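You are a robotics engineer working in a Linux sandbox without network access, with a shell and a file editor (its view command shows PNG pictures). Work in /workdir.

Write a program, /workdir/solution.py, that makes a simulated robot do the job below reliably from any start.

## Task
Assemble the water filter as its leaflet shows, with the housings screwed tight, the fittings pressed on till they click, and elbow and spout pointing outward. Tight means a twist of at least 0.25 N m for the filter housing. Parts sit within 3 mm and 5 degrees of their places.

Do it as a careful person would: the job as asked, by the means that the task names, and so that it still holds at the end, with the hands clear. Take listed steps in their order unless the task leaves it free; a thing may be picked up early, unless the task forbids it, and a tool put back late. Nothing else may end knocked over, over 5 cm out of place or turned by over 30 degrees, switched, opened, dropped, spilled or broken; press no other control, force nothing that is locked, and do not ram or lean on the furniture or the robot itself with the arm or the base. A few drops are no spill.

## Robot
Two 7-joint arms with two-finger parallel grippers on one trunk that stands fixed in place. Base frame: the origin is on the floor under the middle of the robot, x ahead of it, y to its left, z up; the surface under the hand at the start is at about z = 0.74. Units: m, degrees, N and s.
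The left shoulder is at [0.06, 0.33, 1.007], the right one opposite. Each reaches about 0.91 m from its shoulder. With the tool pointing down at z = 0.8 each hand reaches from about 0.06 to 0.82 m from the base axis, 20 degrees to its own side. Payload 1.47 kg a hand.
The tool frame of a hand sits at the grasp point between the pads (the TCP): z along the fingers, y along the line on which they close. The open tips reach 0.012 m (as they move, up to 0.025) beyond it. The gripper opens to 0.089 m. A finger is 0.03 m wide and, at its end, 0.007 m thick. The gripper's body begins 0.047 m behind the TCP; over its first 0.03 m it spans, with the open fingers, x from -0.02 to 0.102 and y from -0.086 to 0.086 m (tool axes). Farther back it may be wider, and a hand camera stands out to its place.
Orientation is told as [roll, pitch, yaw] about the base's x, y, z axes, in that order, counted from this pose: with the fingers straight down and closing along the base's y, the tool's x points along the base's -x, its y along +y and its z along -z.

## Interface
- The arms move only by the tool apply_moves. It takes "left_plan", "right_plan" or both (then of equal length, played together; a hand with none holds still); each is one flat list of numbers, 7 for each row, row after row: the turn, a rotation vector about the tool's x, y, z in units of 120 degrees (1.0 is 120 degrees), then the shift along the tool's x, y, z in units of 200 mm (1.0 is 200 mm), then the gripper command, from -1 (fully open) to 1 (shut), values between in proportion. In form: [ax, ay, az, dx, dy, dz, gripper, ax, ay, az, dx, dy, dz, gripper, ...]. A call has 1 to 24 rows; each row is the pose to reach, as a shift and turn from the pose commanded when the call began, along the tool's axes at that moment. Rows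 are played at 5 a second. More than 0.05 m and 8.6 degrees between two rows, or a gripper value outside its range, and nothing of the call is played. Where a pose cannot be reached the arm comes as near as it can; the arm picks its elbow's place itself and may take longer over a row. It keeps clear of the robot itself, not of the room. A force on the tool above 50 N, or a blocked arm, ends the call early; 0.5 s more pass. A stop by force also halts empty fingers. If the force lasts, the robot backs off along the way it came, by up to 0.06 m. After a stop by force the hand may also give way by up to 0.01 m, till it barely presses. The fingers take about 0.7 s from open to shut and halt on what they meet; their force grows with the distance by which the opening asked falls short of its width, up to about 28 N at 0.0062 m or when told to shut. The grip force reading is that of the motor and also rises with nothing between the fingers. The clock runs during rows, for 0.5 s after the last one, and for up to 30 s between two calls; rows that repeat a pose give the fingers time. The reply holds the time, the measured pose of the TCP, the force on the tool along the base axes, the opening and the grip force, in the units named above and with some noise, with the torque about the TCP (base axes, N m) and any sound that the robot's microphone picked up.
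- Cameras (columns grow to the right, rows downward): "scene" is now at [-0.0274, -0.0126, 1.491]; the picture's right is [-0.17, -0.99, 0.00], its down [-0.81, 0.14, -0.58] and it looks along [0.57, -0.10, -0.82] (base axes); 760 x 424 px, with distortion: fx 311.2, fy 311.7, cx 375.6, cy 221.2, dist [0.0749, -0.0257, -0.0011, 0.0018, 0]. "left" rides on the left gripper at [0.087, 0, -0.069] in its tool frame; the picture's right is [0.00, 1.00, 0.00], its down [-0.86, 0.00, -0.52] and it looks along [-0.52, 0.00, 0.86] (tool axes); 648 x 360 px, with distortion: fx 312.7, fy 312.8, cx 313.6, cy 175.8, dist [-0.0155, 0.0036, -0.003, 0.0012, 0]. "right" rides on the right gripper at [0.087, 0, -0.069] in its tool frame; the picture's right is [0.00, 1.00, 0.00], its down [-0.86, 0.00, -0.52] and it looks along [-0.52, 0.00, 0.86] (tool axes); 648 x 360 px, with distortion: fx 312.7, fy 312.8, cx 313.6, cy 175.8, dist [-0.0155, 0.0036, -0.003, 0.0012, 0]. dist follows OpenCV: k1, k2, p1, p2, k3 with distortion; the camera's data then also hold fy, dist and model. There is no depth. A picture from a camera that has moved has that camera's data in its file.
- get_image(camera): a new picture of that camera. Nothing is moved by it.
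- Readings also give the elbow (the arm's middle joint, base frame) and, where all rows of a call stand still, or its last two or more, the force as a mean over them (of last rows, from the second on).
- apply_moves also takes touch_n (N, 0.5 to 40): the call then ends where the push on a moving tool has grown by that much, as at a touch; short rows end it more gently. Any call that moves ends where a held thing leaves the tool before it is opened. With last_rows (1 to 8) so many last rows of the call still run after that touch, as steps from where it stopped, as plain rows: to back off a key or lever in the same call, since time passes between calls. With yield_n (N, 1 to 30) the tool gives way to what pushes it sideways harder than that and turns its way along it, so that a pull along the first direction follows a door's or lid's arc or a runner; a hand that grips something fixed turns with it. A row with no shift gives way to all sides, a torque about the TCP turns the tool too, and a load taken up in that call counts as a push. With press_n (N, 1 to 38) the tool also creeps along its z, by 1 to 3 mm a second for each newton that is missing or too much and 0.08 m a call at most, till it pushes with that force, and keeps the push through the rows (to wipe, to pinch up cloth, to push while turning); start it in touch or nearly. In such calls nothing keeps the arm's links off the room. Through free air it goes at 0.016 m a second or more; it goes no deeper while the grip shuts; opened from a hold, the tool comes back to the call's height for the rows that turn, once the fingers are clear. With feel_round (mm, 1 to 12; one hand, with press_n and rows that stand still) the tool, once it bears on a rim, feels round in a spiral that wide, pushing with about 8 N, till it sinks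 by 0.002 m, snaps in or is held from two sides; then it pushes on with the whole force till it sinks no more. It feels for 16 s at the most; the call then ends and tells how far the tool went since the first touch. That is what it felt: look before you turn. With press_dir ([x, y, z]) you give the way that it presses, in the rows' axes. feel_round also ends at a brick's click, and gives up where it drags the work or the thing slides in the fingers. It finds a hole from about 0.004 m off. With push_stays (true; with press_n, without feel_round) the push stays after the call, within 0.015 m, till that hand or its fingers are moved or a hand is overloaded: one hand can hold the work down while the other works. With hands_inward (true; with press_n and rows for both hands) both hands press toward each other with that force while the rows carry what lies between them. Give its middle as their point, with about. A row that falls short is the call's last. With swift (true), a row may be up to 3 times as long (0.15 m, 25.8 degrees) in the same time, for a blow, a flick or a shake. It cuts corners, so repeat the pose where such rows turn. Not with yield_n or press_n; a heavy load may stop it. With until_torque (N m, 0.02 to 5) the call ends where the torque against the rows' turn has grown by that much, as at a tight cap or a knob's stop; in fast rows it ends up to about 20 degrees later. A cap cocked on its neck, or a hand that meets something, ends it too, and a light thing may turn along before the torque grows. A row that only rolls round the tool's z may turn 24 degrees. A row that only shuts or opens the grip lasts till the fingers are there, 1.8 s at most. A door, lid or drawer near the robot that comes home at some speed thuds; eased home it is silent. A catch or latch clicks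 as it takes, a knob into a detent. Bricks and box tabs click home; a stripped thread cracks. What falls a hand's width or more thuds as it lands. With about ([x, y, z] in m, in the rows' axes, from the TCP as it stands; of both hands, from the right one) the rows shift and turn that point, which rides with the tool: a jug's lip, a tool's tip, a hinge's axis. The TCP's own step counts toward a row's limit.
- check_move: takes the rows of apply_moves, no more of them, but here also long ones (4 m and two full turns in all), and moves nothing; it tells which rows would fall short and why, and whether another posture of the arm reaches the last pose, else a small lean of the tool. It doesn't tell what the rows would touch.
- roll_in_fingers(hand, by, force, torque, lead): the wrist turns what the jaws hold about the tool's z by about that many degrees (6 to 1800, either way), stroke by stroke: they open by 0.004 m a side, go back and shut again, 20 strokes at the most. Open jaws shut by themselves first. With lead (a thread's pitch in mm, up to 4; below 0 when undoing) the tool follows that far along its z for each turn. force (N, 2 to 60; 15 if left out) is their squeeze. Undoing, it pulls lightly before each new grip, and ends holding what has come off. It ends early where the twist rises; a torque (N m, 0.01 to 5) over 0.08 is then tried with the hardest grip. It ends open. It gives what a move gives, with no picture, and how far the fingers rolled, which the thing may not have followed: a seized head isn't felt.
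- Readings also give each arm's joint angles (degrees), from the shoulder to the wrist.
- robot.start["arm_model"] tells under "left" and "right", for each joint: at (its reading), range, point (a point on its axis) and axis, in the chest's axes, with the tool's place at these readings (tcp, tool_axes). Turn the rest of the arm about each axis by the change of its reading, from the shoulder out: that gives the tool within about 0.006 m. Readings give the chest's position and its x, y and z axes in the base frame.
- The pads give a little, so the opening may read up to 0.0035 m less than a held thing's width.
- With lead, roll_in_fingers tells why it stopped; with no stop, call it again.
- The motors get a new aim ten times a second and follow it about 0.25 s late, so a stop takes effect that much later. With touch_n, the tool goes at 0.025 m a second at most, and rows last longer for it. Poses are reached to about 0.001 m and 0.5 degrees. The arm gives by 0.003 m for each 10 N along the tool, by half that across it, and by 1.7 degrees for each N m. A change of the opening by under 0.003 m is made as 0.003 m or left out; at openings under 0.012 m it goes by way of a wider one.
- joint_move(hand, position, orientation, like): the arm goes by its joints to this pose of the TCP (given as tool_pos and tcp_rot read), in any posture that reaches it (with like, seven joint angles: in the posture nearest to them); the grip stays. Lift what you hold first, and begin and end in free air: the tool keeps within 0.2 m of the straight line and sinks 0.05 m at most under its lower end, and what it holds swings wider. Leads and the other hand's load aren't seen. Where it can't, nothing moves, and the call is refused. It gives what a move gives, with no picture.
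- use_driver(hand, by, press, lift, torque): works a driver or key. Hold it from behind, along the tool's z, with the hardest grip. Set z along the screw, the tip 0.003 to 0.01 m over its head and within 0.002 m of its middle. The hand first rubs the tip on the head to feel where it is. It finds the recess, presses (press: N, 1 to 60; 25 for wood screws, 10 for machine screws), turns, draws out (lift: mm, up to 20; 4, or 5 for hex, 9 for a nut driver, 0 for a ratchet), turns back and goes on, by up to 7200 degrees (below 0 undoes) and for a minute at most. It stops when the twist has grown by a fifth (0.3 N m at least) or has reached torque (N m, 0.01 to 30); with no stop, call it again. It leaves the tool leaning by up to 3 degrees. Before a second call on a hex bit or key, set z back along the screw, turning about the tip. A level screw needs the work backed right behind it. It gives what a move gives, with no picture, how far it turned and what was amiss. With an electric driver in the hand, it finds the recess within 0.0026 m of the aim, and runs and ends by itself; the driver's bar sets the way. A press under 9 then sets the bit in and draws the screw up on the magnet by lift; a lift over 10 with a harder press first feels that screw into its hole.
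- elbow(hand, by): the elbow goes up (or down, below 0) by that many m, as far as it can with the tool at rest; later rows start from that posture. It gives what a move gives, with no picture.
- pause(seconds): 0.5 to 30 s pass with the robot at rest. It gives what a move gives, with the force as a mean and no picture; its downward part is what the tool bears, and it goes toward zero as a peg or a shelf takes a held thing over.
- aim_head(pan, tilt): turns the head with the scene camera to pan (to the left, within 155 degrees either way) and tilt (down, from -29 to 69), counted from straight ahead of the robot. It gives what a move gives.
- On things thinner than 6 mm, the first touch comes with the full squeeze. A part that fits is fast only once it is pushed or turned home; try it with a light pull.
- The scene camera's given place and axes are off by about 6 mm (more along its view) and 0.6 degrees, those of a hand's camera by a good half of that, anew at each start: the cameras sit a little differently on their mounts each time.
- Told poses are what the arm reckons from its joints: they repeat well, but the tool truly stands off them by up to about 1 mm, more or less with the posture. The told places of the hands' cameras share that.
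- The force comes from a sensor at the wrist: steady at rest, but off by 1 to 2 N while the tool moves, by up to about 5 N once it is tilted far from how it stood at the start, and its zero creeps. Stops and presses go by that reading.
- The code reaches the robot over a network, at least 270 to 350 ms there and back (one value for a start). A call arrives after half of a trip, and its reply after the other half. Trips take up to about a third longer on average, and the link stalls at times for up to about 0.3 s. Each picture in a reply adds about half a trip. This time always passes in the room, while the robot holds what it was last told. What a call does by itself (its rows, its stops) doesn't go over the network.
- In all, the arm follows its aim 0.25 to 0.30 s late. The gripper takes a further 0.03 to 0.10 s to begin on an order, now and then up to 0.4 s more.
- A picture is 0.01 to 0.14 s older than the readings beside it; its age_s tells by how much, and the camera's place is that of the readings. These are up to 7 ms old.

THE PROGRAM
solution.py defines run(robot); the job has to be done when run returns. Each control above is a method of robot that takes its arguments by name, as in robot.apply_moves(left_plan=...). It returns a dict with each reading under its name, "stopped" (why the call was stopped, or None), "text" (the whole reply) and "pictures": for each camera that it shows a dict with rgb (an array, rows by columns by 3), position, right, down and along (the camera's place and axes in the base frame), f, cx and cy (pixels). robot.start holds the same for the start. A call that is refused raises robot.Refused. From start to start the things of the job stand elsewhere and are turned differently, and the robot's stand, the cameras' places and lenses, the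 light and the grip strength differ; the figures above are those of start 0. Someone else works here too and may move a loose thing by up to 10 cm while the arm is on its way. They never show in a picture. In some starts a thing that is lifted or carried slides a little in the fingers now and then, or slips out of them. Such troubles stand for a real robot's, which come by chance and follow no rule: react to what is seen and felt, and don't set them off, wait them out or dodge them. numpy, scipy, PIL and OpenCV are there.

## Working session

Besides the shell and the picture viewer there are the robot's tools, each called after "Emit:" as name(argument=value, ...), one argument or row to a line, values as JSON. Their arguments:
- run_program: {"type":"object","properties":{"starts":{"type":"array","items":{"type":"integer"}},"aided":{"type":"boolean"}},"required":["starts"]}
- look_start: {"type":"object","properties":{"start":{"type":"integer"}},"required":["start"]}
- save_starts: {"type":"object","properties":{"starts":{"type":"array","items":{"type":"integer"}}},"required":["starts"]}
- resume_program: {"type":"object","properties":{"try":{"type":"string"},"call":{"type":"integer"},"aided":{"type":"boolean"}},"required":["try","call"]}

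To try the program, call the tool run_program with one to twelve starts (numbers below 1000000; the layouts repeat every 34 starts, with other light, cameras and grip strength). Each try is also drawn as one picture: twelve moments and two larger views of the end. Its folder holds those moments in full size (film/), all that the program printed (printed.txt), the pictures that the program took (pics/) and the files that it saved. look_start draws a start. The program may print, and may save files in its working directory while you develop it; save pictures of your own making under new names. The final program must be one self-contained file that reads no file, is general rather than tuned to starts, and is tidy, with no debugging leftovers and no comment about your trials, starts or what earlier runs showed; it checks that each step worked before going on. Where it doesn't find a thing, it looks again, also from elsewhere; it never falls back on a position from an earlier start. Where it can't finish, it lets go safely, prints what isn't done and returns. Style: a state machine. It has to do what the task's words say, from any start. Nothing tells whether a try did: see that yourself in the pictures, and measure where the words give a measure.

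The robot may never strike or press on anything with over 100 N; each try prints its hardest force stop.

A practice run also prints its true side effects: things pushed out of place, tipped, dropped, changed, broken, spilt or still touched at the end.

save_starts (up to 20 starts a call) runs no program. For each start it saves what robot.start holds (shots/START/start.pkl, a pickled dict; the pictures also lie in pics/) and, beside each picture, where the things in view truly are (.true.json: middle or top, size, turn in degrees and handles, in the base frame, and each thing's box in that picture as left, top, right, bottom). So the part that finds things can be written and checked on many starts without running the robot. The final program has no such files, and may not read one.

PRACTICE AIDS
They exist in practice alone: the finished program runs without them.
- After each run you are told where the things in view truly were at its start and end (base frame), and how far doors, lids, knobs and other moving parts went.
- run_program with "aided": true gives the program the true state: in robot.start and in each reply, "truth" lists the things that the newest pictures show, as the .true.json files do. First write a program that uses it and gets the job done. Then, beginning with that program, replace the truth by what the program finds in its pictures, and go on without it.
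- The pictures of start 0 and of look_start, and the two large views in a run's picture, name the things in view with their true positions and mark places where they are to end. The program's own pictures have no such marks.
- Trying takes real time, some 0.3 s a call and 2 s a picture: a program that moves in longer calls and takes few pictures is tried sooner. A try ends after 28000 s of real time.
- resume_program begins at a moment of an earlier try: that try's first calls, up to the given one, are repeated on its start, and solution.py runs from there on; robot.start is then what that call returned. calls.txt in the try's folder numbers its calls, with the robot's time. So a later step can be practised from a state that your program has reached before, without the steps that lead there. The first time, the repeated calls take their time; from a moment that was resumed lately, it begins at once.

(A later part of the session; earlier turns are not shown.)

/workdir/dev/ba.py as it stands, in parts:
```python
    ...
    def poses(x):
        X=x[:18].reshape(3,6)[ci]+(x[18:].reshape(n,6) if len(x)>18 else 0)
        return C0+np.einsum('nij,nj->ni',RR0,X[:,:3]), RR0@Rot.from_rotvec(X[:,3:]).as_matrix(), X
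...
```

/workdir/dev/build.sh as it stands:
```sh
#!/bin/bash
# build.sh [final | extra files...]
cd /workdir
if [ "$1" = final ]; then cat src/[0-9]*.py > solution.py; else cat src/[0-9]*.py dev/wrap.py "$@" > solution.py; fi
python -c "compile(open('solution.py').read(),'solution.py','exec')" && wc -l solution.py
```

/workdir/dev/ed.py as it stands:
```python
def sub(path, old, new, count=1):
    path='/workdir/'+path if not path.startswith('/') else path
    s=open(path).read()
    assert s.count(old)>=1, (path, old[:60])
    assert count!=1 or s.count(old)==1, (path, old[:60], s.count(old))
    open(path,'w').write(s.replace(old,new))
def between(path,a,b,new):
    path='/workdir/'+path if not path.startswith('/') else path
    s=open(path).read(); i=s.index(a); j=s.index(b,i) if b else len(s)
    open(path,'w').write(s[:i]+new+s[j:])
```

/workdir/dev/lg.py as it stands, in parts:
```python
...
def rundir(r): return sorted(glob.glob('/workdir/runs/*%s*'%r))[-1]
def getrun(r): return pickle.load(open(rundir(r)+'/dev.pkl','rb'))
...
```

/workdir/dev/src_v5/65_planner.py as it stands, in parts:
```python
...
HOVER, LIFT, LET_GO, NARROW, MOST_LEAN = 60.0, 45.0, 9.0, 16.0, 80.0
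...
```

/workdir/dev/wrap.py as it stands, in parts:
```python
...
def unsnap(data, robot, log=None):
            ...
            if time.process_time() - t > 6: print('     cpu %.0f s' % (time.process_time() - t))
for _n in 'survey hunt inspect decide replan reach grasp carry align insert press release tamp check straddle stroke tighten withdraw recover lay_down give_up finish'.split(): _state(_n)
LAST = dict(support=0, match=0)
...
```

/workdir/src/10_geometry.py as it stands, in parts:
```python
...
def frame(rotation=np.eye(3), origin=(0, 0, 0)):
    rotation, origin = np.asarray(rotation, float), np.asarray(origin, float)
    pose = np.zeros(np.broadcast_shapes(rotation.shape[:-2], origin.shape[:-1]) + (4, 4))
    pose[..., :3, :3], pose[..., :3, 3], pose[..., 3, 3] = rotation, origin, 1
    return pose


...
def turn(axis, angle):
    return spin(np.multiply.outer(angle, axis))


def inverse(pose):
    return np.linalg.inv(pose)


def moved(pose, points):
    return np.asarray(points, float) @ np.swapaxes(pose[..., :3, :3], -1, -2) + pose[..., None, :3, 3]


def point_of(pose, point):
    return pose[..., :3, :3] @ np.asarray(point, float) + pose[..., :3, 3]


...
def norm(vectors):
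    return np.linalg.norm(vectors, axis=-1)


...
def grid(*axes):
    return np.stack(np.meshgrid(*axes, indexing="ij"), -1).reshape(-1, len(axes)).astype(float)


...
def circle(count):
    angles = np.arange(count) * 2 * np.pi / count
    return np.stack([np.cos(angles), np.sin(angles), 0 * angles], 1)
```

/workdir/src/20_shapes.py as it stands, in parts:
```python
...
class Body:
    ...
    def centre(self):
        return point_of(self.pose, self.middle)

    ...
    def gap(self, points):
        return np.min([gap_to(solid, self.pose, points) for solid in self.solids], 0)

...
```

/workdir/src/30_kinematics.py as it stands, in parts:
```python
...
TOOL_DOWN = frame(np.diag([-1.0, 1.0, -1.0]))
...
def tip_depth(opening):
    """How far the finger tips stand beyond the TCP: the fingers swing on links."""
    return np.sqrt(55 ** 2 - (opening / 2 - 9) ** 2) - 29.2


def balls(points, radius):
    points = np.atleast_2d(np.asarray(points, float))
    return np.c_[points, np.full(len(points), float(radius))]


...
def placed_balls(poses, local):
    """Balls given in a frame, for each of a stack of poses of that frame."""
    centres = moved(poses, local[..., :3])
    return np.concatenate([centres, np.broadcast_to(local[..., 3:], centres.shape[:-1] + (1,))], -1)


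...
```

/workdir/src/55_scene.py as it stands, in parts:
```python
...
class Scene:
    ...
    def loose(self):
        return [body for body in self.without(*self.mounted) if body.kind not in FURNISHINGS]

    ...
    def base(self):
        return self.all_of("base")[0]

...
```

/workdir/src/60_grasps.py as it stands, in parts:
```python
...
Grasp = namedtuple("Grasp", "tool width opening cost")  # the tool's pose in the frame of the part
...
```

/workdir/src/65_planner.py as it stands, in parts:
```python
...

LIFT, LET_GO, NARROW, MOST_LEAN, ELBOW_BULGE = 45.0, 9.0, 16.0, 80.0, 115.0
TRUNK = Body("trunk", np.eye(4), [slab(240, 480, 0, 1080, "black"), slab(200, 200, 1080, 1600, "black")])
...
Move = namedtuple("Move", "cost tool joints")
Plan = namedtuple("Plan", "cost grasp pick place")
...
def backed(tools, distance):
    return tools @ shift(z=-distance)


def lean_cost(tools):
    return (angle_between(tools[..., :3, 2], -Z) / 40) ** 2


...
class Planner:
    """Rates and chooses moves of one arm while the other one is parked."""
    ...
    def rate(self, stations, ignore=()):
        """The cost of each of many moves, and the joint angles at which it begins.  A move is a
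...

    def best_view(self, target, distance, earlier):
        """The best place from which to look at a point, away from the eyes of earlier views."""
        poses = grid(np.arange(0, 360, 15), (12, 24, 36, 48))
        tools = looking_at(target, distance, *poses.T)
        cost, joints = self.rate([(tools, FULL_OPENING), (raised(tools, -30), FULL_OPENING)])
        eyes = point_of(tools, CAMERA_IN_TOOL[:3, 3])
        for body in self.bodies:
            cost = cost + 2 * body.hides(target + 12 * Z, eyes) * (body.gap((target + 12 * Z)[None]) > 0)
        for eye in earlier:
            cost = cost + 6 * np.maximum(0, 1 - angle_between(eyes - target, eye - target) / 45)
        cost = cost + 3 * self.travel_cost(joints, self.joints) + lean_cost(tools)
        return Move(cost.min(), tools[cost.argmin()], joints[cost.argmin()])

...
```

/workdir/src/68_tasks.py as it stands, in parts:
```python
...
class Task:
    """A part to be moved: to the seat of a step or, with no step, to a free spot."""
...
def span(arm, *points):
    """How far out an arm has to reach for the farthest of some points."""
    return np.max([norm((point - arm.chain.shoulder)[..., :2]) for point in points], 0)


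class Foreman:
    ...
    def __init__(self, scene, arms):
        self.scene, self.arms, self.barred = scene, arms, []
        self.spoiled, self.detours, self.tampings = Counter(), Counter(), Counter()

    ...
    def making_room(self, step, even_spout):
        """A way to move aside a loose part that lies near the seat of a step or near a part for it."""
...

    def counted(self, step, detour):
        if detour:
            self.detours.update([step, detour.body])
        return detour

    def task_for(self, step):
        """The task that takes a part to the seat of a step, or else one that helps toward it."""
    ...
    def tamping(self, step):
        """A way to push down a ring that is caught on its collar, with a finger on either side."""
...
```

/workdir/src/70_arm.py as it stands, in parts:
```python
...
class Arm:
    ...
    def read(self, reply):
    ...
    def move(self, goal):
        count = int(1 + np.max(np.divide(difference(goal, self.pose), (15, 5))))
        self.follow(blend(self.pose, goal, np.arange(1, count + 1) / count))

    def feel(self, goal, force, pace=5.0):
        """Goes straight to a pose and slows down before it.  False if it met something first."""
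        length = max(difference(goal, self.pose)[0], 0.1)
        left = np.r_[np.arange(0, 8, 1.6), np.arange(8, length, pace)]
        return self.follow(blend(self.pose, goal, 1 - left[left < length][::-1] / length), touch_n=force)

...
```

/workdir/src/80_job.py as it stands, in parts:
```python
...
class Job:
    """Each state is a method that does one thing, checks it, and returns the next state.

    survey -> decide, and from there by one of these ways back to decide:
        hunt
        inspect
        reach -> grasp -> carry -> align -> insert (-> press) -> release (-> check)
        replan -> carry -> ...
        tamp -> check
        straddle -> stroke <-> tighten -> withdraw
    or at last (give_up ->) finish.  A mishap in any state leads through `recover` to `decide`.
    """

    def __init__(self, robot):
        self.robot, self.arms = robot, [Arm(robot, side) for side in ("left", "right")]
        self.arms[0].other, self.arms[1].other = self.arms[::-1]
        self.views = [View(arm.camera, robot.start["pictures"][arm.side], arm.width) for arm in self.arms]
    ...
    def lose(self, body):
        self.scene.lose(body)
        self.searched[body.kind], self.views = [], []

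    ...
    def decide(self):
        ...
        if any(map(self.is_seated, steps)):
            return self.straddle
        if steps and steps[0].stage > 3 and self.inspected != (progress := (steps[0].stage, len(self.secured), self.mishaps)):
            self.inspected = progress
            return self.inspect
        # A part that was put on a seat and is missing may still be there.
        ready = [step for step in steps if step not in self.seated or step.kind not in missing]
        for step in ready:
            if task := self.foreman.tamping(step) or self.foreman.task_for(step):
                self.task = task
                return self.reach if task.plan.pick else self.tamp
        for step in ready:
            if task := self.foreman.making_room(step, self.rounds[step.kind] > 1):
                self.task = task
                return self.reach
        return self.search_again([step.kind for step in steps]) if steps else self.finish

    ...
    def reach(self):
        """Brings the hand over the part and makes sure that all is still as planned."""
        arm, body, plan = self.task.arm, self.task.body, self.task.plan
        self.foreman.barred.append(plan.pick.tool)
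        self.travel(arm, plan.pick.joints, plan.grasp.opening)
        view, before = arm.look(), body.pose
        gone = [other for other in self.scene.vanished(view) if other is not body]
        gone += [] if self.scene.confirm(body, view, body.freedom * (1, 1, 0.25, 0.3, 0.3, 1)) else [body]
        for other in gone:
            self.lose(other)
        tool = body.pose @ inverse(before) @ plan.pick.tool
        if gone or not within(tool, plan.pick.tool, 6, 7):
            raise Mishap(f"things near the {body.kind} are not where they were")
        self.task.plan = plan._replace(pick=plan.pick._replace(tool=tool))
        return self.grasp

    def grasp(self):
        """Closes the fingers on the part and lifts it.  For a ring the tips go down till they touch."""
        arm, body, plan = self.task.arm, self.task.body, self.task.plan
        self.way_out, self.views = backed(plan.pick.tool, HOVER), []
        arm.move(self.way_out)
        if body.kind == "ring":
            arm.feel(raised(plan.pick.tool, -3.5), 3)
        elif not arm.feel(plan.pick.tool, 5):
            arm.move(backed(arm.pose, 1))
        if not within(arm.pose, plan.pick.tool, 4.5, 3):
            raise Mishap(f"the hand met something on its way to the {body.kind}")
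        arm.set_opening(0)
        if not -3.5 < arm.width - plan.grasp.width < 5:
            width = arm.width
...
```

View /workdir/view/a.png

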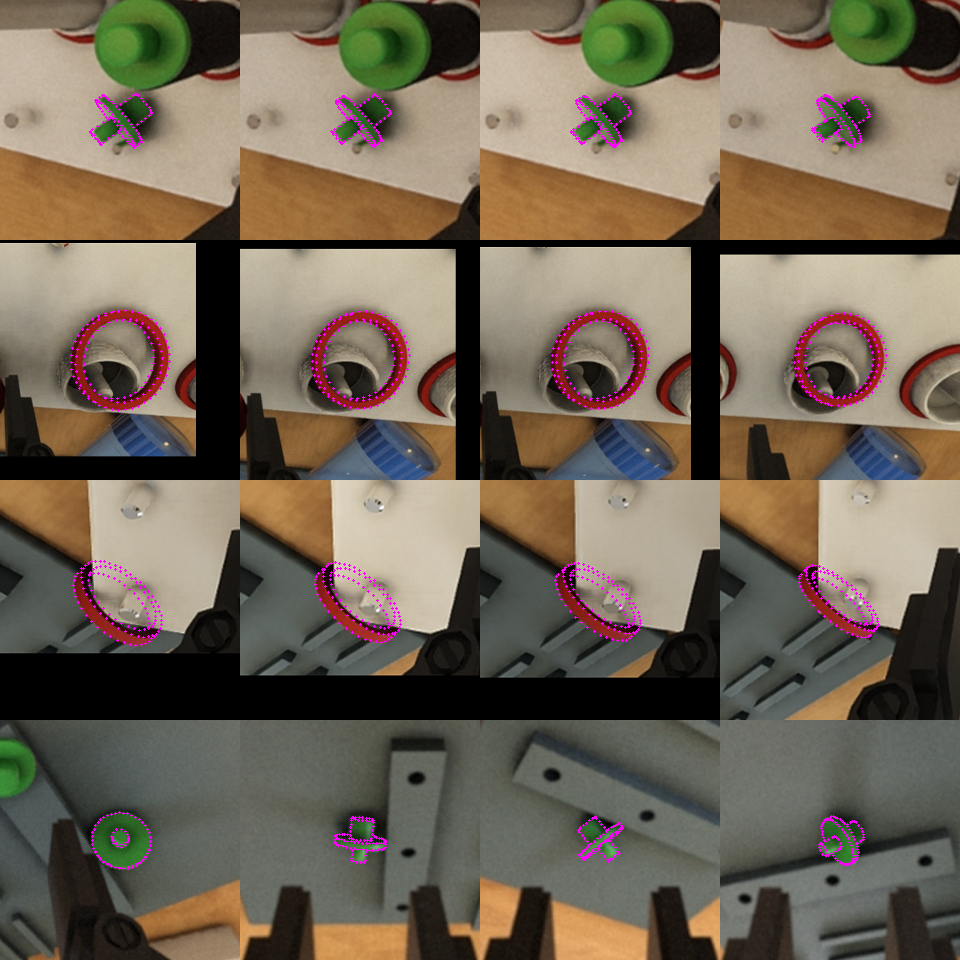

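```bash
cd /workdir && grep -A22 "^DROP ring" runs/030_start214/trace.txt | cut -c1-170 | tail -16; echo; grep -B7 -A1 "'align': the resin met" runs/030_start219/trace.txt | cut -c1-170; grep -B4 "right hand met" runs/030_start219/trace.txt | cut -c1-150| grep -v "!" | head -24; echo; grep -B5 -A12 "left its seat" runs/030_start217/trace.txt | cut -c1-170
```

```text
== right ring step 0 cost 3.3 lean 0/0 w9 at [567.   43.5 778.7] tilt 0
   124 s call 54 snap 9 reach 
     confirm ring True sup 0.78 match 0.56 [ 0.3 -0.4  0. ] [ 0.  0. -0.] truth-est [ 0.7  0.9 -0.7] tilt 0/0
   130 s call 58 snap 10 grasp 
     ! 60 apply_moves {'touch_n': 3} ['stopped in row 14 (right hand): the force on the tool changed by as much as was asked']
While in 'grasp': the hand met something on its way to the ring
   135 s call 60 snap 11 recover 
   139 s call 62 snap 12 decide 
== right ring step 0 cost 3.3 lean 0/0 w9 at [567.3  43.1 778.7] tilt 0
   139 s call 62 snap 13 reach 
     confirm ring True sup 0.77 match 0.56 [0.2 0.1 0. ] [-0.  0. -0.] truth-est [ 0.6  0.7 -0.7] tilt 0/0
   142 s call 65 snap 14 grasp 
     ! 67 apply_moves {'touch_n': 3} ['stopped in row 14 (right hand): the force on the tool changed by as much as was asked']
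While in 'grasp': the hand met something on its way to the ring
   148 s call 67 snap 15 recover 
   152 s call 69 snap 16 decide 

   415 s call 219 snap 61 carry  w 36.0
   417 s call 220 snap 62 align 
     held sup 0.43 0.60 SLID [ 3.9 -0.4  6.3] [-0.9  6.9  0.1] truth-est [ -0.2   0.4 -19. ] tilt 2/7 log 222
     base sup 0.72 [ 0.1  0.5 -0.2] [-0.03, -0.01, 0.07] truth-est [-0.9 -0.2  0. ] tilt 0/0
     held sup 0.62 0.64  [ 0.  -0.1  0.2] [-0.1 -0.1  0. ] truth-est [  0.8   1.7 -19.2] tilt 9/0 log 225
     base sup 0.67 [-0.2 -0.1 -0.3] [0.01, -0.04, -0.0] truth-est [-0.6  0.   0. ] tilt 0/0
     ! 227 apply_moves {'touch_n': 5} ['stopped in row 4 (right hand): the force on the tool changed by as much as was asked']
While in 'align': the resin met something over its seat
   425 s call 227 snap 63 recover 
   428 s call 229 snap 65 replan 
== right resin ASIDE [ 644.9 -250.1  740. ] tilt 0 cost 0.1 lean -/7 w38 at [ 531.2 -206.7  876.2] tilt 0
   428 s call 229 snap 66 carry  w 36.0
While in 'carry': the right hand met something on its way
--
   436 s call 232 snap 69 replan 
== right resin ASIDE [ 644.9 -250.1  740. ] tilt 0 cost 0.1 lean -/7 w38 at [ 531.2 -206.7  876.2] tilt 0
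   436 s call 232 snap 70 carry  w 36.5
While in 'carry': the right hand met something on its way
--
   442 s call 235 snap 73 replan 
== right resin ASIDE [ 644.9 -250.1  740. ] tilt 0 cost 0.1 lean -/7 w38 at [ 531.2 -206.7  876.2] tilt 0
   442 s call 235 snap 74 carry  w 36.5
While in 'carry': the right hand met something on its way
--
   448 s call 238 snap 77 replan 
== right resin ASIDE [ 644.9 -250.1  740. ] tilt 0 cost 0.1 lean -/7 w38 at [ 531.2 -206.7  876.2] tilt 0
   448 s call 238 snap 78 carry  w 36.5
While in 'carry': the right hand met something on its way
--
     find plug False [] sup 0.00 match -0.18 
   653 s call 351 snap 114 decide 
   653 s call 351 snap 115 hunt missing ['plug']
While in 'hunt': the right hand met something on its way

  1361 s call 618 snap 163 inspect 
     base sup 0.67 [-0.3 -1.9 -0.7] [-0.05, 0.1, 0.31] truth-est [-0.2  1.7  0. ] tilt 0/0
     confirm plug True sup 0.75 match 0.94 [-0.1  0.3 -0.2] [-0.4 -0.9  0. ] truth-est [0.5 1.8 0.2] tilt 0/1
     base sup 0.65 [ 0.2  1.5 -0.3] [-0.05, -0.04, -0.32] truth-est [-0.4  0.6  0. ] tilt 0/0
     confirm plug False sup 0.47 match -0.20 [0. 0. 0.] [0. 0. 0.] truth-est [ 5.1 -1.5  1. ] tilt 3/0
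While in 'inspect': the plug has left its seat
  1378 s call 626 snap 164 recover 
  1381 s call 627 snap 165 decide 
  1381 s call 627 snap 166 hunt missing ['plug']
     find plug False [] sup 0.00 match -0.20 
  1394 s call 636 snap 167 decide 
  1394 s call 636 snap 168 hunt missing ['plug']
     find plug False [] sup 0.00 match -0.11 
  1414 s call 646 snap 169 decide 
  1414 s call 646 snap 170 hunt missing ['plug']
     route room 35 2
     find plug False [] sup 0.00 match -0.20 
  1437 s call 657 snap 171 decide 
```

```bash
cd /workdir && ls runs/030_start214/pics/*.png | sed -n 14,24p | xargs -n1 basename | tr '\n' ' '; grep -B16 "'align': the resin met" runs/030_start219/trace.txt | cut -c1-170 | head -9; grep -A12 "^DROP resin" runs/030_start219/trace.txt | grep "find\|==" | cut -c1-170; grep -A200 "^DROP housing" runs/030_start217/trace.txt | grep "find housing\|== \|confirm\|While\|straddle" | head -14 | cut -c1-170
python - <<'E'
import cv2,glob,numpy as np
fs=sorted(glob.glob('/workdir/runs/030_start214/pics/*.png'))
cv2.imwrite('/workdir/view/a.png',np.hstack([cv2.imread(fs[i]) for i in (16,18)]))
E
```

```text
046_right.png 062_right.png 066_right.png 070_right.png 075_right.png 083_right.png 091_right.png 100_right.png 108_right.png 116_right.png 124_right.png    393 s call 210 snap 56 grasp 
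   404 s call 214 snap 57 carry  w 37.7
     route room 35 2
DROP resin at [ 541.  -216.2  903.2]
While in 'carry': DROPPED resin
   413 s call 218 snap 58 recover 
   415 s call 219 snap 59 decide 
   415 s call 219 snap 60 replan 
== right resin step 5 cost 0.0 lean -/0 w38 at [618.  41. 790.] tilt 0
== right resin step 5 cost 0.0 lean -/0 w38 at [618.  41. 790.] tilt 0
While in 'carry': DROPPED housing
     find housing True [534.8 -57.1 805.2] sup 0.13 match 0.31 truth-est [ 49.2 -27.9  43.8] tilt 0/91
     confirm plug True sup 0.72 match 0.94 [-0.   0.2 -0.2] [-0.4 -0.8  0. ] truth-est [0.5 1.8 0.2] tilt 0/1
     confirm plug True sup 0.69 match -0.14 [ 5.1 -1.2  0.5] [ 0.5  1.4 -0. ] truth-est [ 0.2 -0.1  0.5] tilt 3/2
== right housing ASIDE [ 702. -230.  776.] tilt 90 cost 15.7 lean 47/15 w56 at [534.8 -57.1 805.2] tilt 91
     confirm housing True sup 0.25 match -0.12 [-1.4 -3.5  0.6] [0.2 0.  1.1] truth-est [ 50.6 -24.4  43.2] tilt 0/91
While in 'grasp': the fingers closed to 0 mm on the housing
     confirm plug True sup 0.77 match 0.93 [-0.   0.2 -0.1] [-0.4 -1.   0. ] truth-est [0.8 1.5 0.1] tilt 0/1
     confirm plug True sup 0.64 match -0.14 [ 5.3 -1.1  0.4] [ 1.2  2.8 -0. ] truth-est [-0.  -0.3  0.6] tilt 3/3
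== right housing ASIDE [ 460.  -212.   767.8] tilt 90 cost 15.5 lean 52/30 w56 at [533.4 -60.6 805.8] tilt 91
     confirm housing False sup 0.27 match -0.23 [0. 0. 0.] [0. 0. 0.] truth-est [ 50.6 -24.4  43.2] tilt 0/91
While in 'reach': things near the housing are not where they were
     find housing True [563.3 -24.3 909.1] sup 0.38 match 0.51 truth-est [ 1.7 -7.7  1.9] tilt 33/40
     confirm plug True sup 0.75 match 0.94 [-0.1  0.3 -0.2] [-0.4 -0.9  0. ] truth-est [0.5 1.8 0.2] tilt 0/1
```

View /workdir/view/a.png

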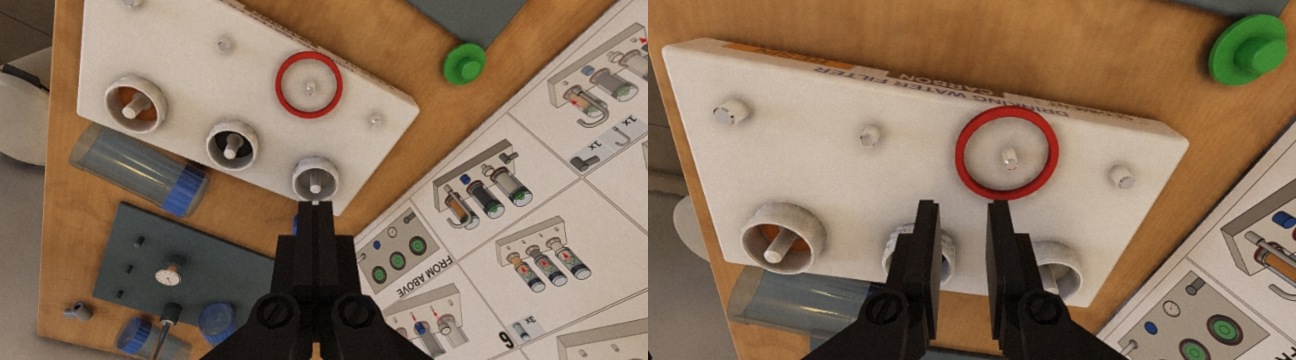

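```bash
cd /workdir && ls dev | tr '\n' ' '; grep -l RESUME dev/*.py dev/*.sh; python - <<'E'
exec(open('dev/ed.py').read())
sub('src/65_planner.py','''    def best_view(self, target, distance, earlier):''','''    def rate_shifts(self, body, shifts):
        """How good it would be to push a part along each of some vectors: not into other things or
        toward the table's edge, but to where it has room and is within easy reach."""
        points = moved(body.pose, body.skin)
        points = balls(points[points[:, 2] > body.bottom + 3], 0)
        gaps = [self.gaps(placed_balls(frame(origin=shifts * share), points), 30, [body])[:, 1:].min(1) for share in (0, 0.3, 0.6, 1)]
        ends = body.centre + shifts
        far, brink = norm((ends - self.chain.shoulder)[:, :2]) - 650, self.table[0, 0] + 100 - ends[:, 0]
        jam = np.maximum(np.minimum(gaps[0], 0) - np.min(gaps, 0), 0)
        return jam + (30 - gaps[-1]) / 6 + np.maximum(far, 0) / 12 + np.maximum(brink, 0) / 8

    def best_shove(self, body, seed):
        """The best of many random ways to push a part aside with the tips of the shut fingers."""
        rng, count = np.random.default_rng(seed), 4000
        length = 35 + np.clip(norm((body.centre - self.chain.shoulder)[:2]) - 700, 0, 45)
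        ways, numbers = circle(24), rng.integers(24, size=count)
        tools = turn(Z, rng.uniform(0, 360, count)) @ turn(Y, rng.uniform(-60, 60, count)) @ TOOL_DOWN
        tips = moved(tools, grid((-15, 15), [0], [tip_depth(SHUT)]))
        contacts = rng.choice(moved(body.pose, body.skin), count)
        places = contacts - 3 * Z - tips[np.arange(count), tips[..., 2].argmin(1)]
        starts = frame(origin=places - ways[numbers] * rng.uniform(10, 40, (count, 1))) @ tools
        ends = frame(origin=places + ways[numbers] * length) @ tools
        sweep = [(starts + (ends - starts) * share, SHUT) for share in np.linspace(0, 1, 7)]
        cost, joints = self.rate([(backed(starts, distance), SHUT) for distance in (HOVER, 40, 25, 12, 0)])
        live = np.flatnonzero(np.isfinite(cost))
        cost[live] += self.rate([(backed(ends[live], distance), SHUT) for distance in (HOVER, 25)]
                                + [(poses[live], SHUT) for poses, _ in sweep], [body])[0]
        aside = np.abs(np.cross(contacts - body.centre, ways[numbers])[:, 2]) + np.maximum(contacts[:, 2] - body.bottom - 15, 0)
        cost += self.rate_shifts(body, ways * length)[numbers] + lean_cost(tools) + 3 * aside / body.reach
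        best = cost.argmin()
        return Plan(cost[best], Grasp(inverse(body.pose) @ starts[best], SHUT, SHUT, 0),
                    Move(0, starts[best], joints[best]), Move(0, ends[best], None))

    def best_view(self, target, distance, earlier):''')
sub('src/65_planner.py','''LIFT, LET_GO, NARROW, MOST_LEAN, ELBOW_BULGE = 45.0, 9.0, 16.0, 80.0, 115.0''','''LIFT, LET_GO, SHUT, NARROW, MOST_LEAN, ELBOW_BULGE = 45.0, 9.0, 2.0, 16.0, 80.0, 115.0''')
sub('src/68_tasks.py','''    def counted(self, step, detour):''','''    def failures_at(self, body):
        return [number for number, tool in enumerate(self.barred) if norm(tool[:3, 3] - body.centre) < body.reach + 35]

    def shoving(self, bodies):
        """A way to push one of some parts aside that cannot be gripped where they lie."""
        tasks = [Task(arm, body, None, Planner(self.scene, arm).best_shove(body, self.shoves.total()))
                 for body, arm in itertools.product(bodies, self.arms) if self.shoves[body.kind] < 6 and span(arm, body.centre) < 1000]
        task = min(tasks, key=lambda task: task.plan.cost, default=None)
        if task is None or not np.isfinite(task.plan.cost):
            return None
        self.shoves[task.body.kind] += 1
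        return task

    def counted(self, step, detour):''')
sub('src/68_tasks.py','''self.spoiled, self.detours, self.tampings = Counter(), Counter(), Counter()''','''self.spoiled, self.detours, self.tampings, self.shoves = Counter(), Counter(), Counter(), Counter()''')
E
cat > /tmp/d.py <<'E'
exec(open('/workdir/dev/lg.py').read())
for r,kind in (('213','plug'),('215','ring'),('217','ring'),('222','plug'),('206','spout')):
    job=unsnap(open('/tmp/j%s.pkl'%r,'rb').read(),None); sc=job.scene; F=job.foreman; F.shoves=Counter()
    b=min((b for b in sc.loose() if b.kind==kind),key=lambda b:sc.base.gap(b.centre[None])[0])
    for n in range(2):
        t=time.time(); k=F.shoving([b])
        if not k: print(r,'none',time.time()-t); break
        s,e=k.plan.pick.tool,k.plan.place.tool; tip=point_of(s,(0,0,25))
        print(r,k.arm.side,'cost %.1f'%k.plan.cost,'tip-centre',tip-b.centre,'sweep',(e-s)[:3,3],'on base',(inverse(sc.base.pose)@(e-s))[:3,3],'z',s[:3,2],'%.0fs'%(time.time()-t))
E
python /tmp/d.py
```

```text
ba.py ba2.py build.sh cam.py case.py colours.pkl colours.py drop.py dump.py e1.py e10.py e11.py e2.py e3.py e4.py e5.py e6.py e7.py e8.py e9.py ed.py eng0.py from_pics.py held_carbon.pkl held_elbow.pkl held_eval.py held_gauge.pkl held_housing.pkl held_knob.pkl held_plug.pkl held_resin.pkl held_ring.pkl held_sediment.pkl held_set.py held_spout.pkl kin.py lg.py lib0.py lib1.py lib2.py load.py m1.py m2.py m3.py m4.py mk.sh mont.py ortho.py ref.py shapefit.py sheet.py src_v1 src_v2 src_v3 src_v4 src_v5 src_v6 src_v7 stats.py survey_prog.py t1.py t1.sh t2.py t3.py t3.sh t4.py t4.sh tosurvey.py truth.py vs.pkl vs0.pkl wrap.py dev/wrap.py
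213 right cost 5.2 tip-centre [-1.2 43.7 -7.1] sweep [ 18.6 -69.6   0. ] on base [71.3 10.1  0. ] z [ 0.2  0.  -1. ] 11s
213 left cost 5.1 tip-centre [ 12.7 -29.2   4.8] sweep [ 0.  61.9  0. ] on base [-61.4   7.5   0. ] z [ 0.3  0.1 -0.9] 12s
215 right cost 6.9 tip-centre [ 30.5 -70.9  10.3] sweep [-18.6  69.6   0. ] on base [ 18.  -69.7   0. ] z [ 0.  -0.1 -1. ] 24s
215 left cost 6.4 tip-centre [ 30.9 -51.5  13.8] sweep [-18.4  68.6   0. ] on base [ 17.7 -68.8   0. ] z [ 0.2  0.1 -1. ] 18s
217 left cost 12.6 tip-centre [-48.7  -5.6  20.4] sweep [70.8 19.   0. ] on base [-24.6 -69.1   0. ] z [ 0.2  0.2 -1. ] 19s
217 left cost 12.2 tip-centre [-47.9   5.1  -3.3] sweep [44.8 25.8  0. ] on base [ -4.2 -51.5   0. ] z [-0.   0.1 -1. ] 15s
222 left cost 5.1 tip-centre [-1.5 46.8 -1.5] sweep [  0.  -68.9   0. ] on base [67.8 12.   0. ] z [-0.   0.1 -1. ] 10s
222 left cost 5.3 tip-centre [  3.5 -64.   -3.6] sweep [ 0.  68.3  0. ] on base [-67.2 -11.9   0. ] z [ 0.  -0.2 -1. ] 9s
206 right cost 22.3 tip-centre [-33.3  20.   18.3] sweep [-108.4   29.     0. ] on base [-109.3   25.2    0. ] z [ 0.4  0.5 -0.7] 1s
206 right cost 24.4 tip-centre [-47.5  50.7  15.5] sweep [-95.6 -25.6   0. ] on base [-94.6 -28.9   0. ] z [ 0.3  0.6 -0.8] 1s
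```

```bash
cd /workdir && cat dev/mk.sh | head -20; python - <<'E'
exec(open('dev/ed.py').read())
sub('src/65_planner.py','''        aside = np.abs(np.cross(contacts - body.centre, ways[numbers])[:, 2]) + np.maximum(contacts[:, 2] - body.bottom - 15, 0)
        cost += self.rate_shifts(body, ways * length)[numbers] + lean_cost(tools) + 3 * aside / body.reach
''','''        aside = np.abs(np.cross(contacts - body.centre, ways[numbers])[:, 2]) / body.reach
        high = np.maximum(contacts[:, 2] - min(body.centre[2], body.bottom + 15), 0) / (body.centre[2] - body.bottom)
        cost += self.rate_shifts(body, ways * length)[numbers] + lean_cost(tools) + 3 * (aside + high)
''')
between('src/68_tasks.py','''    def failures_at(self, body):''','''    def counted(self, step, detour):''','''    def failures_at(self, body):
        """The tool poses near a part at which a grasp went wrong."""
        return [tool for tool in self.barred if norm(tool[:3, 3] - body.centre) < body.reach + 35]

    def shoving(self, step, failures):
        """A way to push a part aside that is for a step or in its way, if its grasp has failed so often."""
        blockers = self.blockers(step)
        for body in [*blockers, *(body for body in self.scene.loose() if body.kind == step.kind and body not in blockers)]:
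            for arm in sorted(self.arms, key=lambda arm: span(arm, body.centre)):
                if len(self.failures_at(body)) >= failures and self.shoves[body.kind] < 6 and span(arm, body.centre) < 1000:
                    plan = Planner(self.scene, arm).best_shove(body, self.shoves.total())
                    if np.isfinite(plan.cost):
                        self.shoves[body.kind] += 1
                        return Task(arm, body, None, plan)
        return None

''')
sub('src/80_job.py','''            if task := self.foreman.tamping(step) or self.foreman.task_for(step):
                self.task = task
                return self.reach if task.plan.pick else self.tamp
        for step in ready:
            if task := self.foreman.making_room(step, self.rounds[step.kind] > 1):
                self.task = task
                return self.reach
''','''            if task := self.foreman.tamping(step) or self.foreman.shoving(step, 4) or self.foreman.task_for(step):
                self.task = task
                return self.reach if task.plan.pick else self.tamp
        for step in steps:
            rounds = self.rounds[step.kind]
            if task := self.foreman.making_room(step, rounds > 1) or rounds and self.foreman.shoving(step, 0):
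                self.task = task
                return self.reach
''')
sub('src/80_job.py','''        self.task.plan = plan._replace(pick=plan.pick._replace(tool=tool))
        return self.grasp
''','''        self.task.plan = plan._replace(pick=plan.pick._replace(tool=tool))
        return self.shove if plan.grasp.opening == SHUT else self.grasp

    def shove(self):
        """Pushes a part gently aside with the shut fingers.  Then it has to be found anew."""
        arm, body, plan = self.task.arm, self.task.body, self.task.plan
        self.way_out = backed(plan.pick.tool, HOVER)
        arm.move(self.way_out)
        if arm.feel(plan.pick.tool, 4):
            arm.feel(plan.place.tool, 6, 3)
            self.foreman.forget_failures_at(body)
        self.lose(body)
        self.way_out = backed(arm.pose, HOVER)
        arm.move(self.way_out)
        return self.decide
''')
sub('src/68_tasks.py','''    def failures_at(self, body):
        """The tool poses near a part at which a grasp went wrong."""
        return [tool for tool in self.barred if norm(tool[:3, 3] - body.centre) < body.reach + 35]
''','''    def failures_at(self, body):
        """For each grasp that went wrong, whether it was near a part."""
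        return [norm(tool[:3, 3] - body.centre) < body.reach + 35 for tool in self.barred]

    def forget_failures_at(self, body):
        self.barred = [tool for tool, near in zip(self.barred, self.failures_at(body)) if not near]
''')
sub('src/68_tasks.py','len(self.failures_at(body)) >= failures','sum(self.failures_at(body)) >= failures')
sub('src/80_job.py','''        replan -> carry -> ...
''','''        reach -> shove
        replan -> carry -> ...
''')
sub('dev/wrap.py',"'survey hunt inspect decide replan reach grasp","'survey hunt inspect decide replan reach shove grasp")
E
cat > dev/res.py <<'E'
# res.py run snap [last_stage]: writes /tmp/resume.py, prints the call to resume at
exec(open('/workdir/dev/lg.py').read())
D=getrun(sys.argv[1]); name,calls,_,data=D['snaps'][int(sys.argv[2])]
open('/tmp/resume.py','w').write('\nRESUME = (%r, %r)\nRESUME_CALL = %d\n'%(name,base64.b64encode(zlib.compress(data)),calls)+('LAST_STAGE = %s\n'%sys.argv[3] if len(sys.argv)>3 else '')+'CAP = %d\n'%(D['log'][_-1][2]['time_s']+900)+'def TWEAK(job): job.foreman.shoves = getattr(job.foreman, "shoves", Counter())\n')
print(os.path.basename(rundir(sys.argv[1])),name,'call',calls)
E
for r in 213 215 217 222; do echo $r; grep -A400 "^DROP \(plug\|ring\)" runs/030_start$r/trace.txt | grep -B45 -m1 "^FAIL" | grep "snap\|==" | cut -c1-60 | tail -12 | tr '\n' ';' | sed 's/  */ /g'; echo; done
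```

```text
cd /workdir/dev; cat lib0.py lib1.py kin.py lib2.py "$@" > ../solution.py
213
 894 s call 436 snap 124 decide ; 894 s call 436 snap 125 decide ; 894 s call 436 snap 126 hunt missing ['plug']; 941 s call 445 snap 127 decide ; 941 s call 445 snap 128 decide ; 941 s call 445 snap 129 hunt missing ['plug']; 984 s call 454 snap 130 decide ; 984 s call 454 snap 131 decide ; 984 s call 454 snap 132 hunt missing ['plug']; 1028 s call 463 snap 133 decide ; 1028 s call 463 snap 134 give_up missing [];FAIL ['plug'] missing [] snap 134;
215
 352 s call 168 snap 39 decide ; 352 s call 168 snap 40 decide ; 352 s call 168 snap 41 hunt missing ['ring']; 371 s call 178 snap 42 decide ; 371 s call 178 snap 43 decide ; 371 s call 178 snap 44 hunt missing ['ring']; 387 s call 187 snap 45 decide ; 387 s call 187 snap 46 decide ; 387 s call 187 snap 47 hunt missing ['ring']; 404 s call 196 snap 48 decide ; 404 s call 196 snap 49 give_up missing [];FAIL ['ring'] missing [] snap 49;
217
 226 s call 118 snap 27 decide ; 226 s call 118 snap 28 decide ; 226 s call 118 snap 29 hunt missing ['ring']; 240 s call 127 snap 30 decide ; 240 s call 127 snap 31 decide ; 240 s call 127 snap 32 hunt missing ['ring']; 254 s call 136 snap 33 decide ; 254 s call 136 snap 34 decide ; 254 s call 136 snap 35 hunt missing ['ring']; 268 s call 145 snap 36 decide ; 268 s call 145 snap 37 give_up missing [];FAIL ['ring'] missing [] snap 37;
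222
 973 s call 462 snap 122 decide ; 973 s call 462 snap 123 decide ; 973 s call 462 snap 124 hunt missing ['plug']; 1012 s call 471 snap 125 decide ; 1012 s call 471 snap 126 decide ; 1012 s call 471 snap 127 hunt missing ['plug']; 1043 s call 480 snap 128 decide ; 1043 s call 480 snap 129 decide ; 1043 s call 480 snap 130 hunt missing ['plug']; 1072 s call 489 snap 131 decide ; 1072 s call 489 snap 132 give_up missing [];FAIL ['plug'] missing [] snap 132;
```

```bash
cd /workdir && python dev/res.py 030_start215 42 2 && dev/build.sh /tmp/resume.py
```

```text
Traceback (most recent call last):
  File "/workdir/dev/res.py", line 4, in <module>
    open('/tmp/resume.py','w').write('\nRESUME = (%r, %r)\nRESUME_CALL = %d\n'%(name,base64.b64encode(zlib.compress(data)),calls)+('LAST_STAGE = %s\n'%sys.argv[3] if len(sys.argv)>3 else '')+'CAP = %d\n'%(D['log'][_-1][2]['time_s']+900)+'def TWEAK(job): job.foreman.shoves = getattr(job.foreman, "shoves", Counter())\n')
                                                                                                                                                                                                             ~~~~~~~~~~~~~~~~^^^^^^^^^^
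KeyError: 'time_s'
```

Emit:
resume_program(
  try="030_start215",
  call=178,
  aided=true,
)

```text
start 215: the program ran to its end; ended at 372 s after 0 calls; force stops 0; side effects: none; picture: runs/031_start215/film.png
truly, at the start (base frame, m): filter base middle [0.426, -0.122, 0.771], turned -180.0 degrees; sealing ring middle [0.37, 0.242, 0.758], turned -90.0 degrees; sediment cartridge middle [0.568, 0.152, 0.798], turned -36.0 degrees; cartridge plug middle [0.455, 0.225, 0.765], turned -90.0 degrees; sealing ring middle [0.37, 0.155, 0.758], turned -90.0 degrees; carbon cartridge middle [0.285, 0.049, 0.79], turned 92.0 degrees; cartridge plug middle [0.455, 0.155, 0.765], turned -90.0 degrees; sealing ring middle [0.37, 0.068, 0.758], turned -90.0 degrees; resin cartridge middle [0.634, 0.081, 0.781], turned -77.0 degrees; cartridge plug middle [0.609, 0.27, 0.755], turned 162.0 degrees; filter housing middle [0.48, -0.272, 0.772], turned 90.0 degrees; filter housing middle [0.527, -0.385, 0.776], turned -46.0 degrees; filter housing middle [0.36, -0.365, 0.81], turned -105.0 degrees; inlet elbow middle [0.466, -0.62, 0.749], turned -123.0 degrees; pressure gauge middle [0.521, -0.468, 0.765], turned -105.0 degrees; flow knob middle [0.291, -0.417, 0.752], turned 0.0 degrees
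truly, at the end (base frame, m): filter base middle [0.426, -0.122, 0.771], turned -180.0 degrees; sealing ring middle [0.339, -0.154, 0.778], turned -76.0 degrees; sediment cartridge middle [0.568, 0.152, 0.798], turned -36.0 degrees; cartridge plug middle [0.455, 0.225, 0.765], turned -90.0 degrees; sealing ring middle [0.432, -0.134, 0.792], turned -87.0 degrees; carbon cartridge middle [0.285, 0.049, 0.79], turned 92.0 degrees; cartridge plug middle [0.455, 0.155, 0.765], turned -90.0 degrees; sealing ring middle [0.512, -0.154, 0.778], turned -144.0 degrees; resin cartridge middle [0.634, 0.081, 0.781], turned -77.0 degrees; cartridge plug middle [0.609, 0.27, 0.755], turned 162.0 degrees; filter housing middle [0.633, -0.523, 0.802], turned -152.0 degrees; filter housing middle [0.527, -0.385, 0.776], turned -46.0 degrees; filter housing middle [0.36, -0.365, 0.81], turned -105.0 degrees; inlet elbow middle [0.466, -0.62, 0.749], turned -123.0 degrees; pressure gauge middle [0.521, -0.468, 0.765], turned -105.0 degrees; flow knob middle [0.291, -0.417, 0.752], turned 0.0 degrees
0 mishaps; [] [] CRASH                                   ~~~^^^^^^^^^^^^^
  File "solution.py", line 1881, in __init__
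    self.chain, self.camera = Chain(robot.start, side), Camera(robot.start["pictures"][side])
                                                               ~~~~~~~~~~~~~~~~~~~~~~~^^^^^^
KeyError: 'left'
 real 0 s, sim 371 s
```

```bash
cd /workdir && sed -i "s/(D\['log'\]\[_-1\]\[2\]\['time_s'\]+900)/(max(q.get('time_s',0) for n,kw,q in D['log'][:_] if isinstance(q,dict))+900)/" dev/res.py && python dev/res.py 030_start215 42 2 && dev/build.sh /tmp/resume.py
```

```text
030_start215 decide call 178
2776 solution.py
```

Emit:
resume_program(
  try="030_start215",
  call=178,
  aided=true,
)

```text
start 215: the program ran to its end; ended at 582 s after 82 calls; force stops 0; side effects: none; picture: runs/032_start215/film.png
truly, at the start (base frame, m): filter base middle [0.426, -0.122, 0.771], turned -180.0 degrees; sealing ring middle [0.37, 0.242, 0.758], turned -90.0 degrees; sediment cartridge middle [0.568, 0.152, 0.798], turned -36.0 degrees; cartridge plug middle [0.455, 0.225, 0.765], turned -90.0 degrees; sealing ring middle [0.37, 0.155, 0.758], turned -90.0 degrees; carbon cartridge middle [0.285, 0.049, 0.79], turned 92.0 degrees; cartridge plug middle [0.455, 0.155, 0.765], turned -90.0 degrees; sealing ring middle [0.37, 0.068, 0.758], turned -90.0 degrees; resin cartridge middle [0.634, 0.081, 0.781], turned -77.0 degrees; cartridge plug middle [0.609, 0.27, 0.755], turned 162.0 degrees; filter housing middle [0.48, -0.272, 0.772], turned 90.0 degrees; filter housing middle [0.527, -0.385, 0.776], turned -46.0 degrees; filter housing middle [0.36, -0.365, 0.81], turned -105.0 degrees; inlet elbow middle [0.466, -0.62, 0.749], turned -123.0 degrees; pressure gauge middle [0.521, -0.468, 0.765], turned -105.0 degrees; flow knob middle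 [0.291, -0.417, 0.752], turned 0.0 degrees
truly, at the end (base frame, m): filter base middle [0.426, -0.122, 0.771], turned -180.0 degrees; sealing ring middle [0.339, -0.154, 0.778], turned -77.0 degrees; sediment cartridge middle [0.568, 0.152, 0.798], turned -36.0 degrees; cartridge plug middle [0.455, 0.225, 0.765], turned -90.0 degrees; sealing ring middle [0.426, -0.154, 0.778], turned -79.0 degrees; carbon cartridge middle [0.285, 0.049, 0.79], turned 92.0 degrees; cartridge plug middle [0.455, 0.155, 0.765], turned -90.0 degrees; sealing ring middle [0.512, -0.153, 0.778], turned -144.0 degrees; resin cartridge middle [0.634, 0.081, 0.781], turned -77.0 degrees; cartridge plug middle [0.609, 0.27, 0.755], turned 162.0 degrees; filter housing middle [0.633, -0.523, 0.802], turned -152.0 degrees; filter housing middle [0.527, -0.385, 0.776], turned -46.0 degrees; filter housing middle [0.36, -0.365, 0.81], turned -105.0 degrees; inlet elbow middle [0.466, -0.62, 0.749], turned -123.0 degrees; pressure gauge middle [0.521, -0.468, 0.765], turned -105.0 degrees; flow knob middle [0.291, -0.417, 0.752], turned 0.0 degrees
0 mishaps; ['Not done: sediment (stage 3), carbon (st'] []  real 273 s, sim 582 s
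```

```bash
cd /workdir; grep -v "base sup\|decide" $(ls -d runs/*_start215 | tail -1)/trace.txt | cut -c1-150 | head -50; python dev/res.py 030_start217 30 2 && dev/build.sh /tmp/resume.py
```

```text
     cpu 16 s
== right ring ASIDE [ 492.8 -118.7  782.1] tilt 29 cost 7.6 lean 18/18 w2 at [ 433.1 -133.7  792.4] tilt 29
   371 s call 178 snap 1 reach 
     confirm ring True sup 0.89 match 0.54 [-0.7  0.3  0.1] [ 0.6 -0.1 -1.2] truth-est [-0.4 -0.6 -0.5] tilt 30/29
   394 s call 182 snap 2 shove 
   408 s call 186 snap 4 hunt missing ['ring']
     find ring True [ 439.  -148.2  791.3] sup 0.47 match 0.15 truth-est [-1.  -0.8 -0.3] tilt 27/27
     cpu 12 s
== right ring ASIDE [ 482.  -104.7  780.9] tilt 27 cost 9.6 lean 15/15 w2 at [ 439.  -148.2  791.3] tilt 27
   422 s call 195 snap 6 reach 
     confirm ring True sup 0.85 match 0.56 [-0.1 -0.   0.1] [ 0.1 -0.8  1.2] truth-est [-0.9 -0.8 -0.5] tilt 27/26
   441 s call 198 snap 7 shove 
     ! 201 apply_moves {'touch_n': 6} ['stopped in row 11 (right hand): the force on the tool changed by as much as was asked']
   453 s call 202 snap 9 hunt missing ['ring']
     find ring True [ 442.  -146.4  791.3] sup 0.85 match 0.53 truth-est [-1.  -0.6 -0.3] tilt 26/26
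     cpu 9 s
== right ring ASIDE [441.  -88.  780.8] tilt 26 cost 9.7 lean 17/17 w2 at [ 442.  -146.4  791.3] tilt 26
   465 s call 211 snap 11 reach 
     confirm ring True sup 0.88 match 0.52 [-0.4  0.9  0. ] [ 0.1 -0.1 -0.4] truth-est [-0.6 -1.5 -0.3] tilt 26/26
   480 s call 214 snap 12 shove 
   493 s call 218 snap 14 hunt missing ['ring']
     find ring True [ 426.7 -152.2  790. ] sup 0.46 match 0.12 truth-est [-0.7  0.2 -1. ] tilt 23/23
   505 s call 227 snap 16 tamp 
     ! 234 apply_moves {'touch_n': 2.5} ['stopped in row 11 (left hand): the force on the tool changed by as much as was asked']
     ! 236 apply_moves {'touch_n': 9} ['stopped in row 10 (left hand): the force on the tool changed by as much as was asked']
   534 s call 237 snap 17 check 
     confirm ring True sup 0.87 match 0.22 [-0.6  0.6 10.1] [-12.9  -2.8   0.3] truth-est [ 0.3 -0.1  0.2] tilt 15/13
   535 s call 239 snap 19 tamp 
     ! 244 apply_moves {'touch_n': 2.5} ['stopped in row 11 (left hand): the force on the tool changed by as much as was asked']
     ! 246 apply_moves {'touch_n': 9} ['stopped in row 9 (left hand): the force on the tool changed by as much as was asked']
   556 s call 247 snap 20 check 
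     confirm ring True sup 0.83 match 0.54 [0.3 0.7 9.5] [-19.    6.3 -59. ] truth-est [0.6 0.7 1.8] tilt 22/19
   557 s call 249 snap 22 tamp 
     ! 254 apply_moves {'touch_n': 2.5} ['stopped in row 12 (left hand): the force on the tool changed by as much as was asked']
   576 s call 257 snap 23 check 
     confirm ring True sup 0.80 match 0.11 [ 0.2 -0.  -0.1] [ 0.5  0.1 -0. ] truth-est [ 0.6 -0.5 -0.6] tilt 0/1
   577 s call 259 snap 25 finish 
Not done: sediment (stage 3), carbon (stage 3), resin (stage 3), plug (stage 4), plug (stage 4), plug (stage 4), housing (stage 5), housing (stage 5),
VERDICT  []
030_start217 decide call 127
2776 solution.py
```

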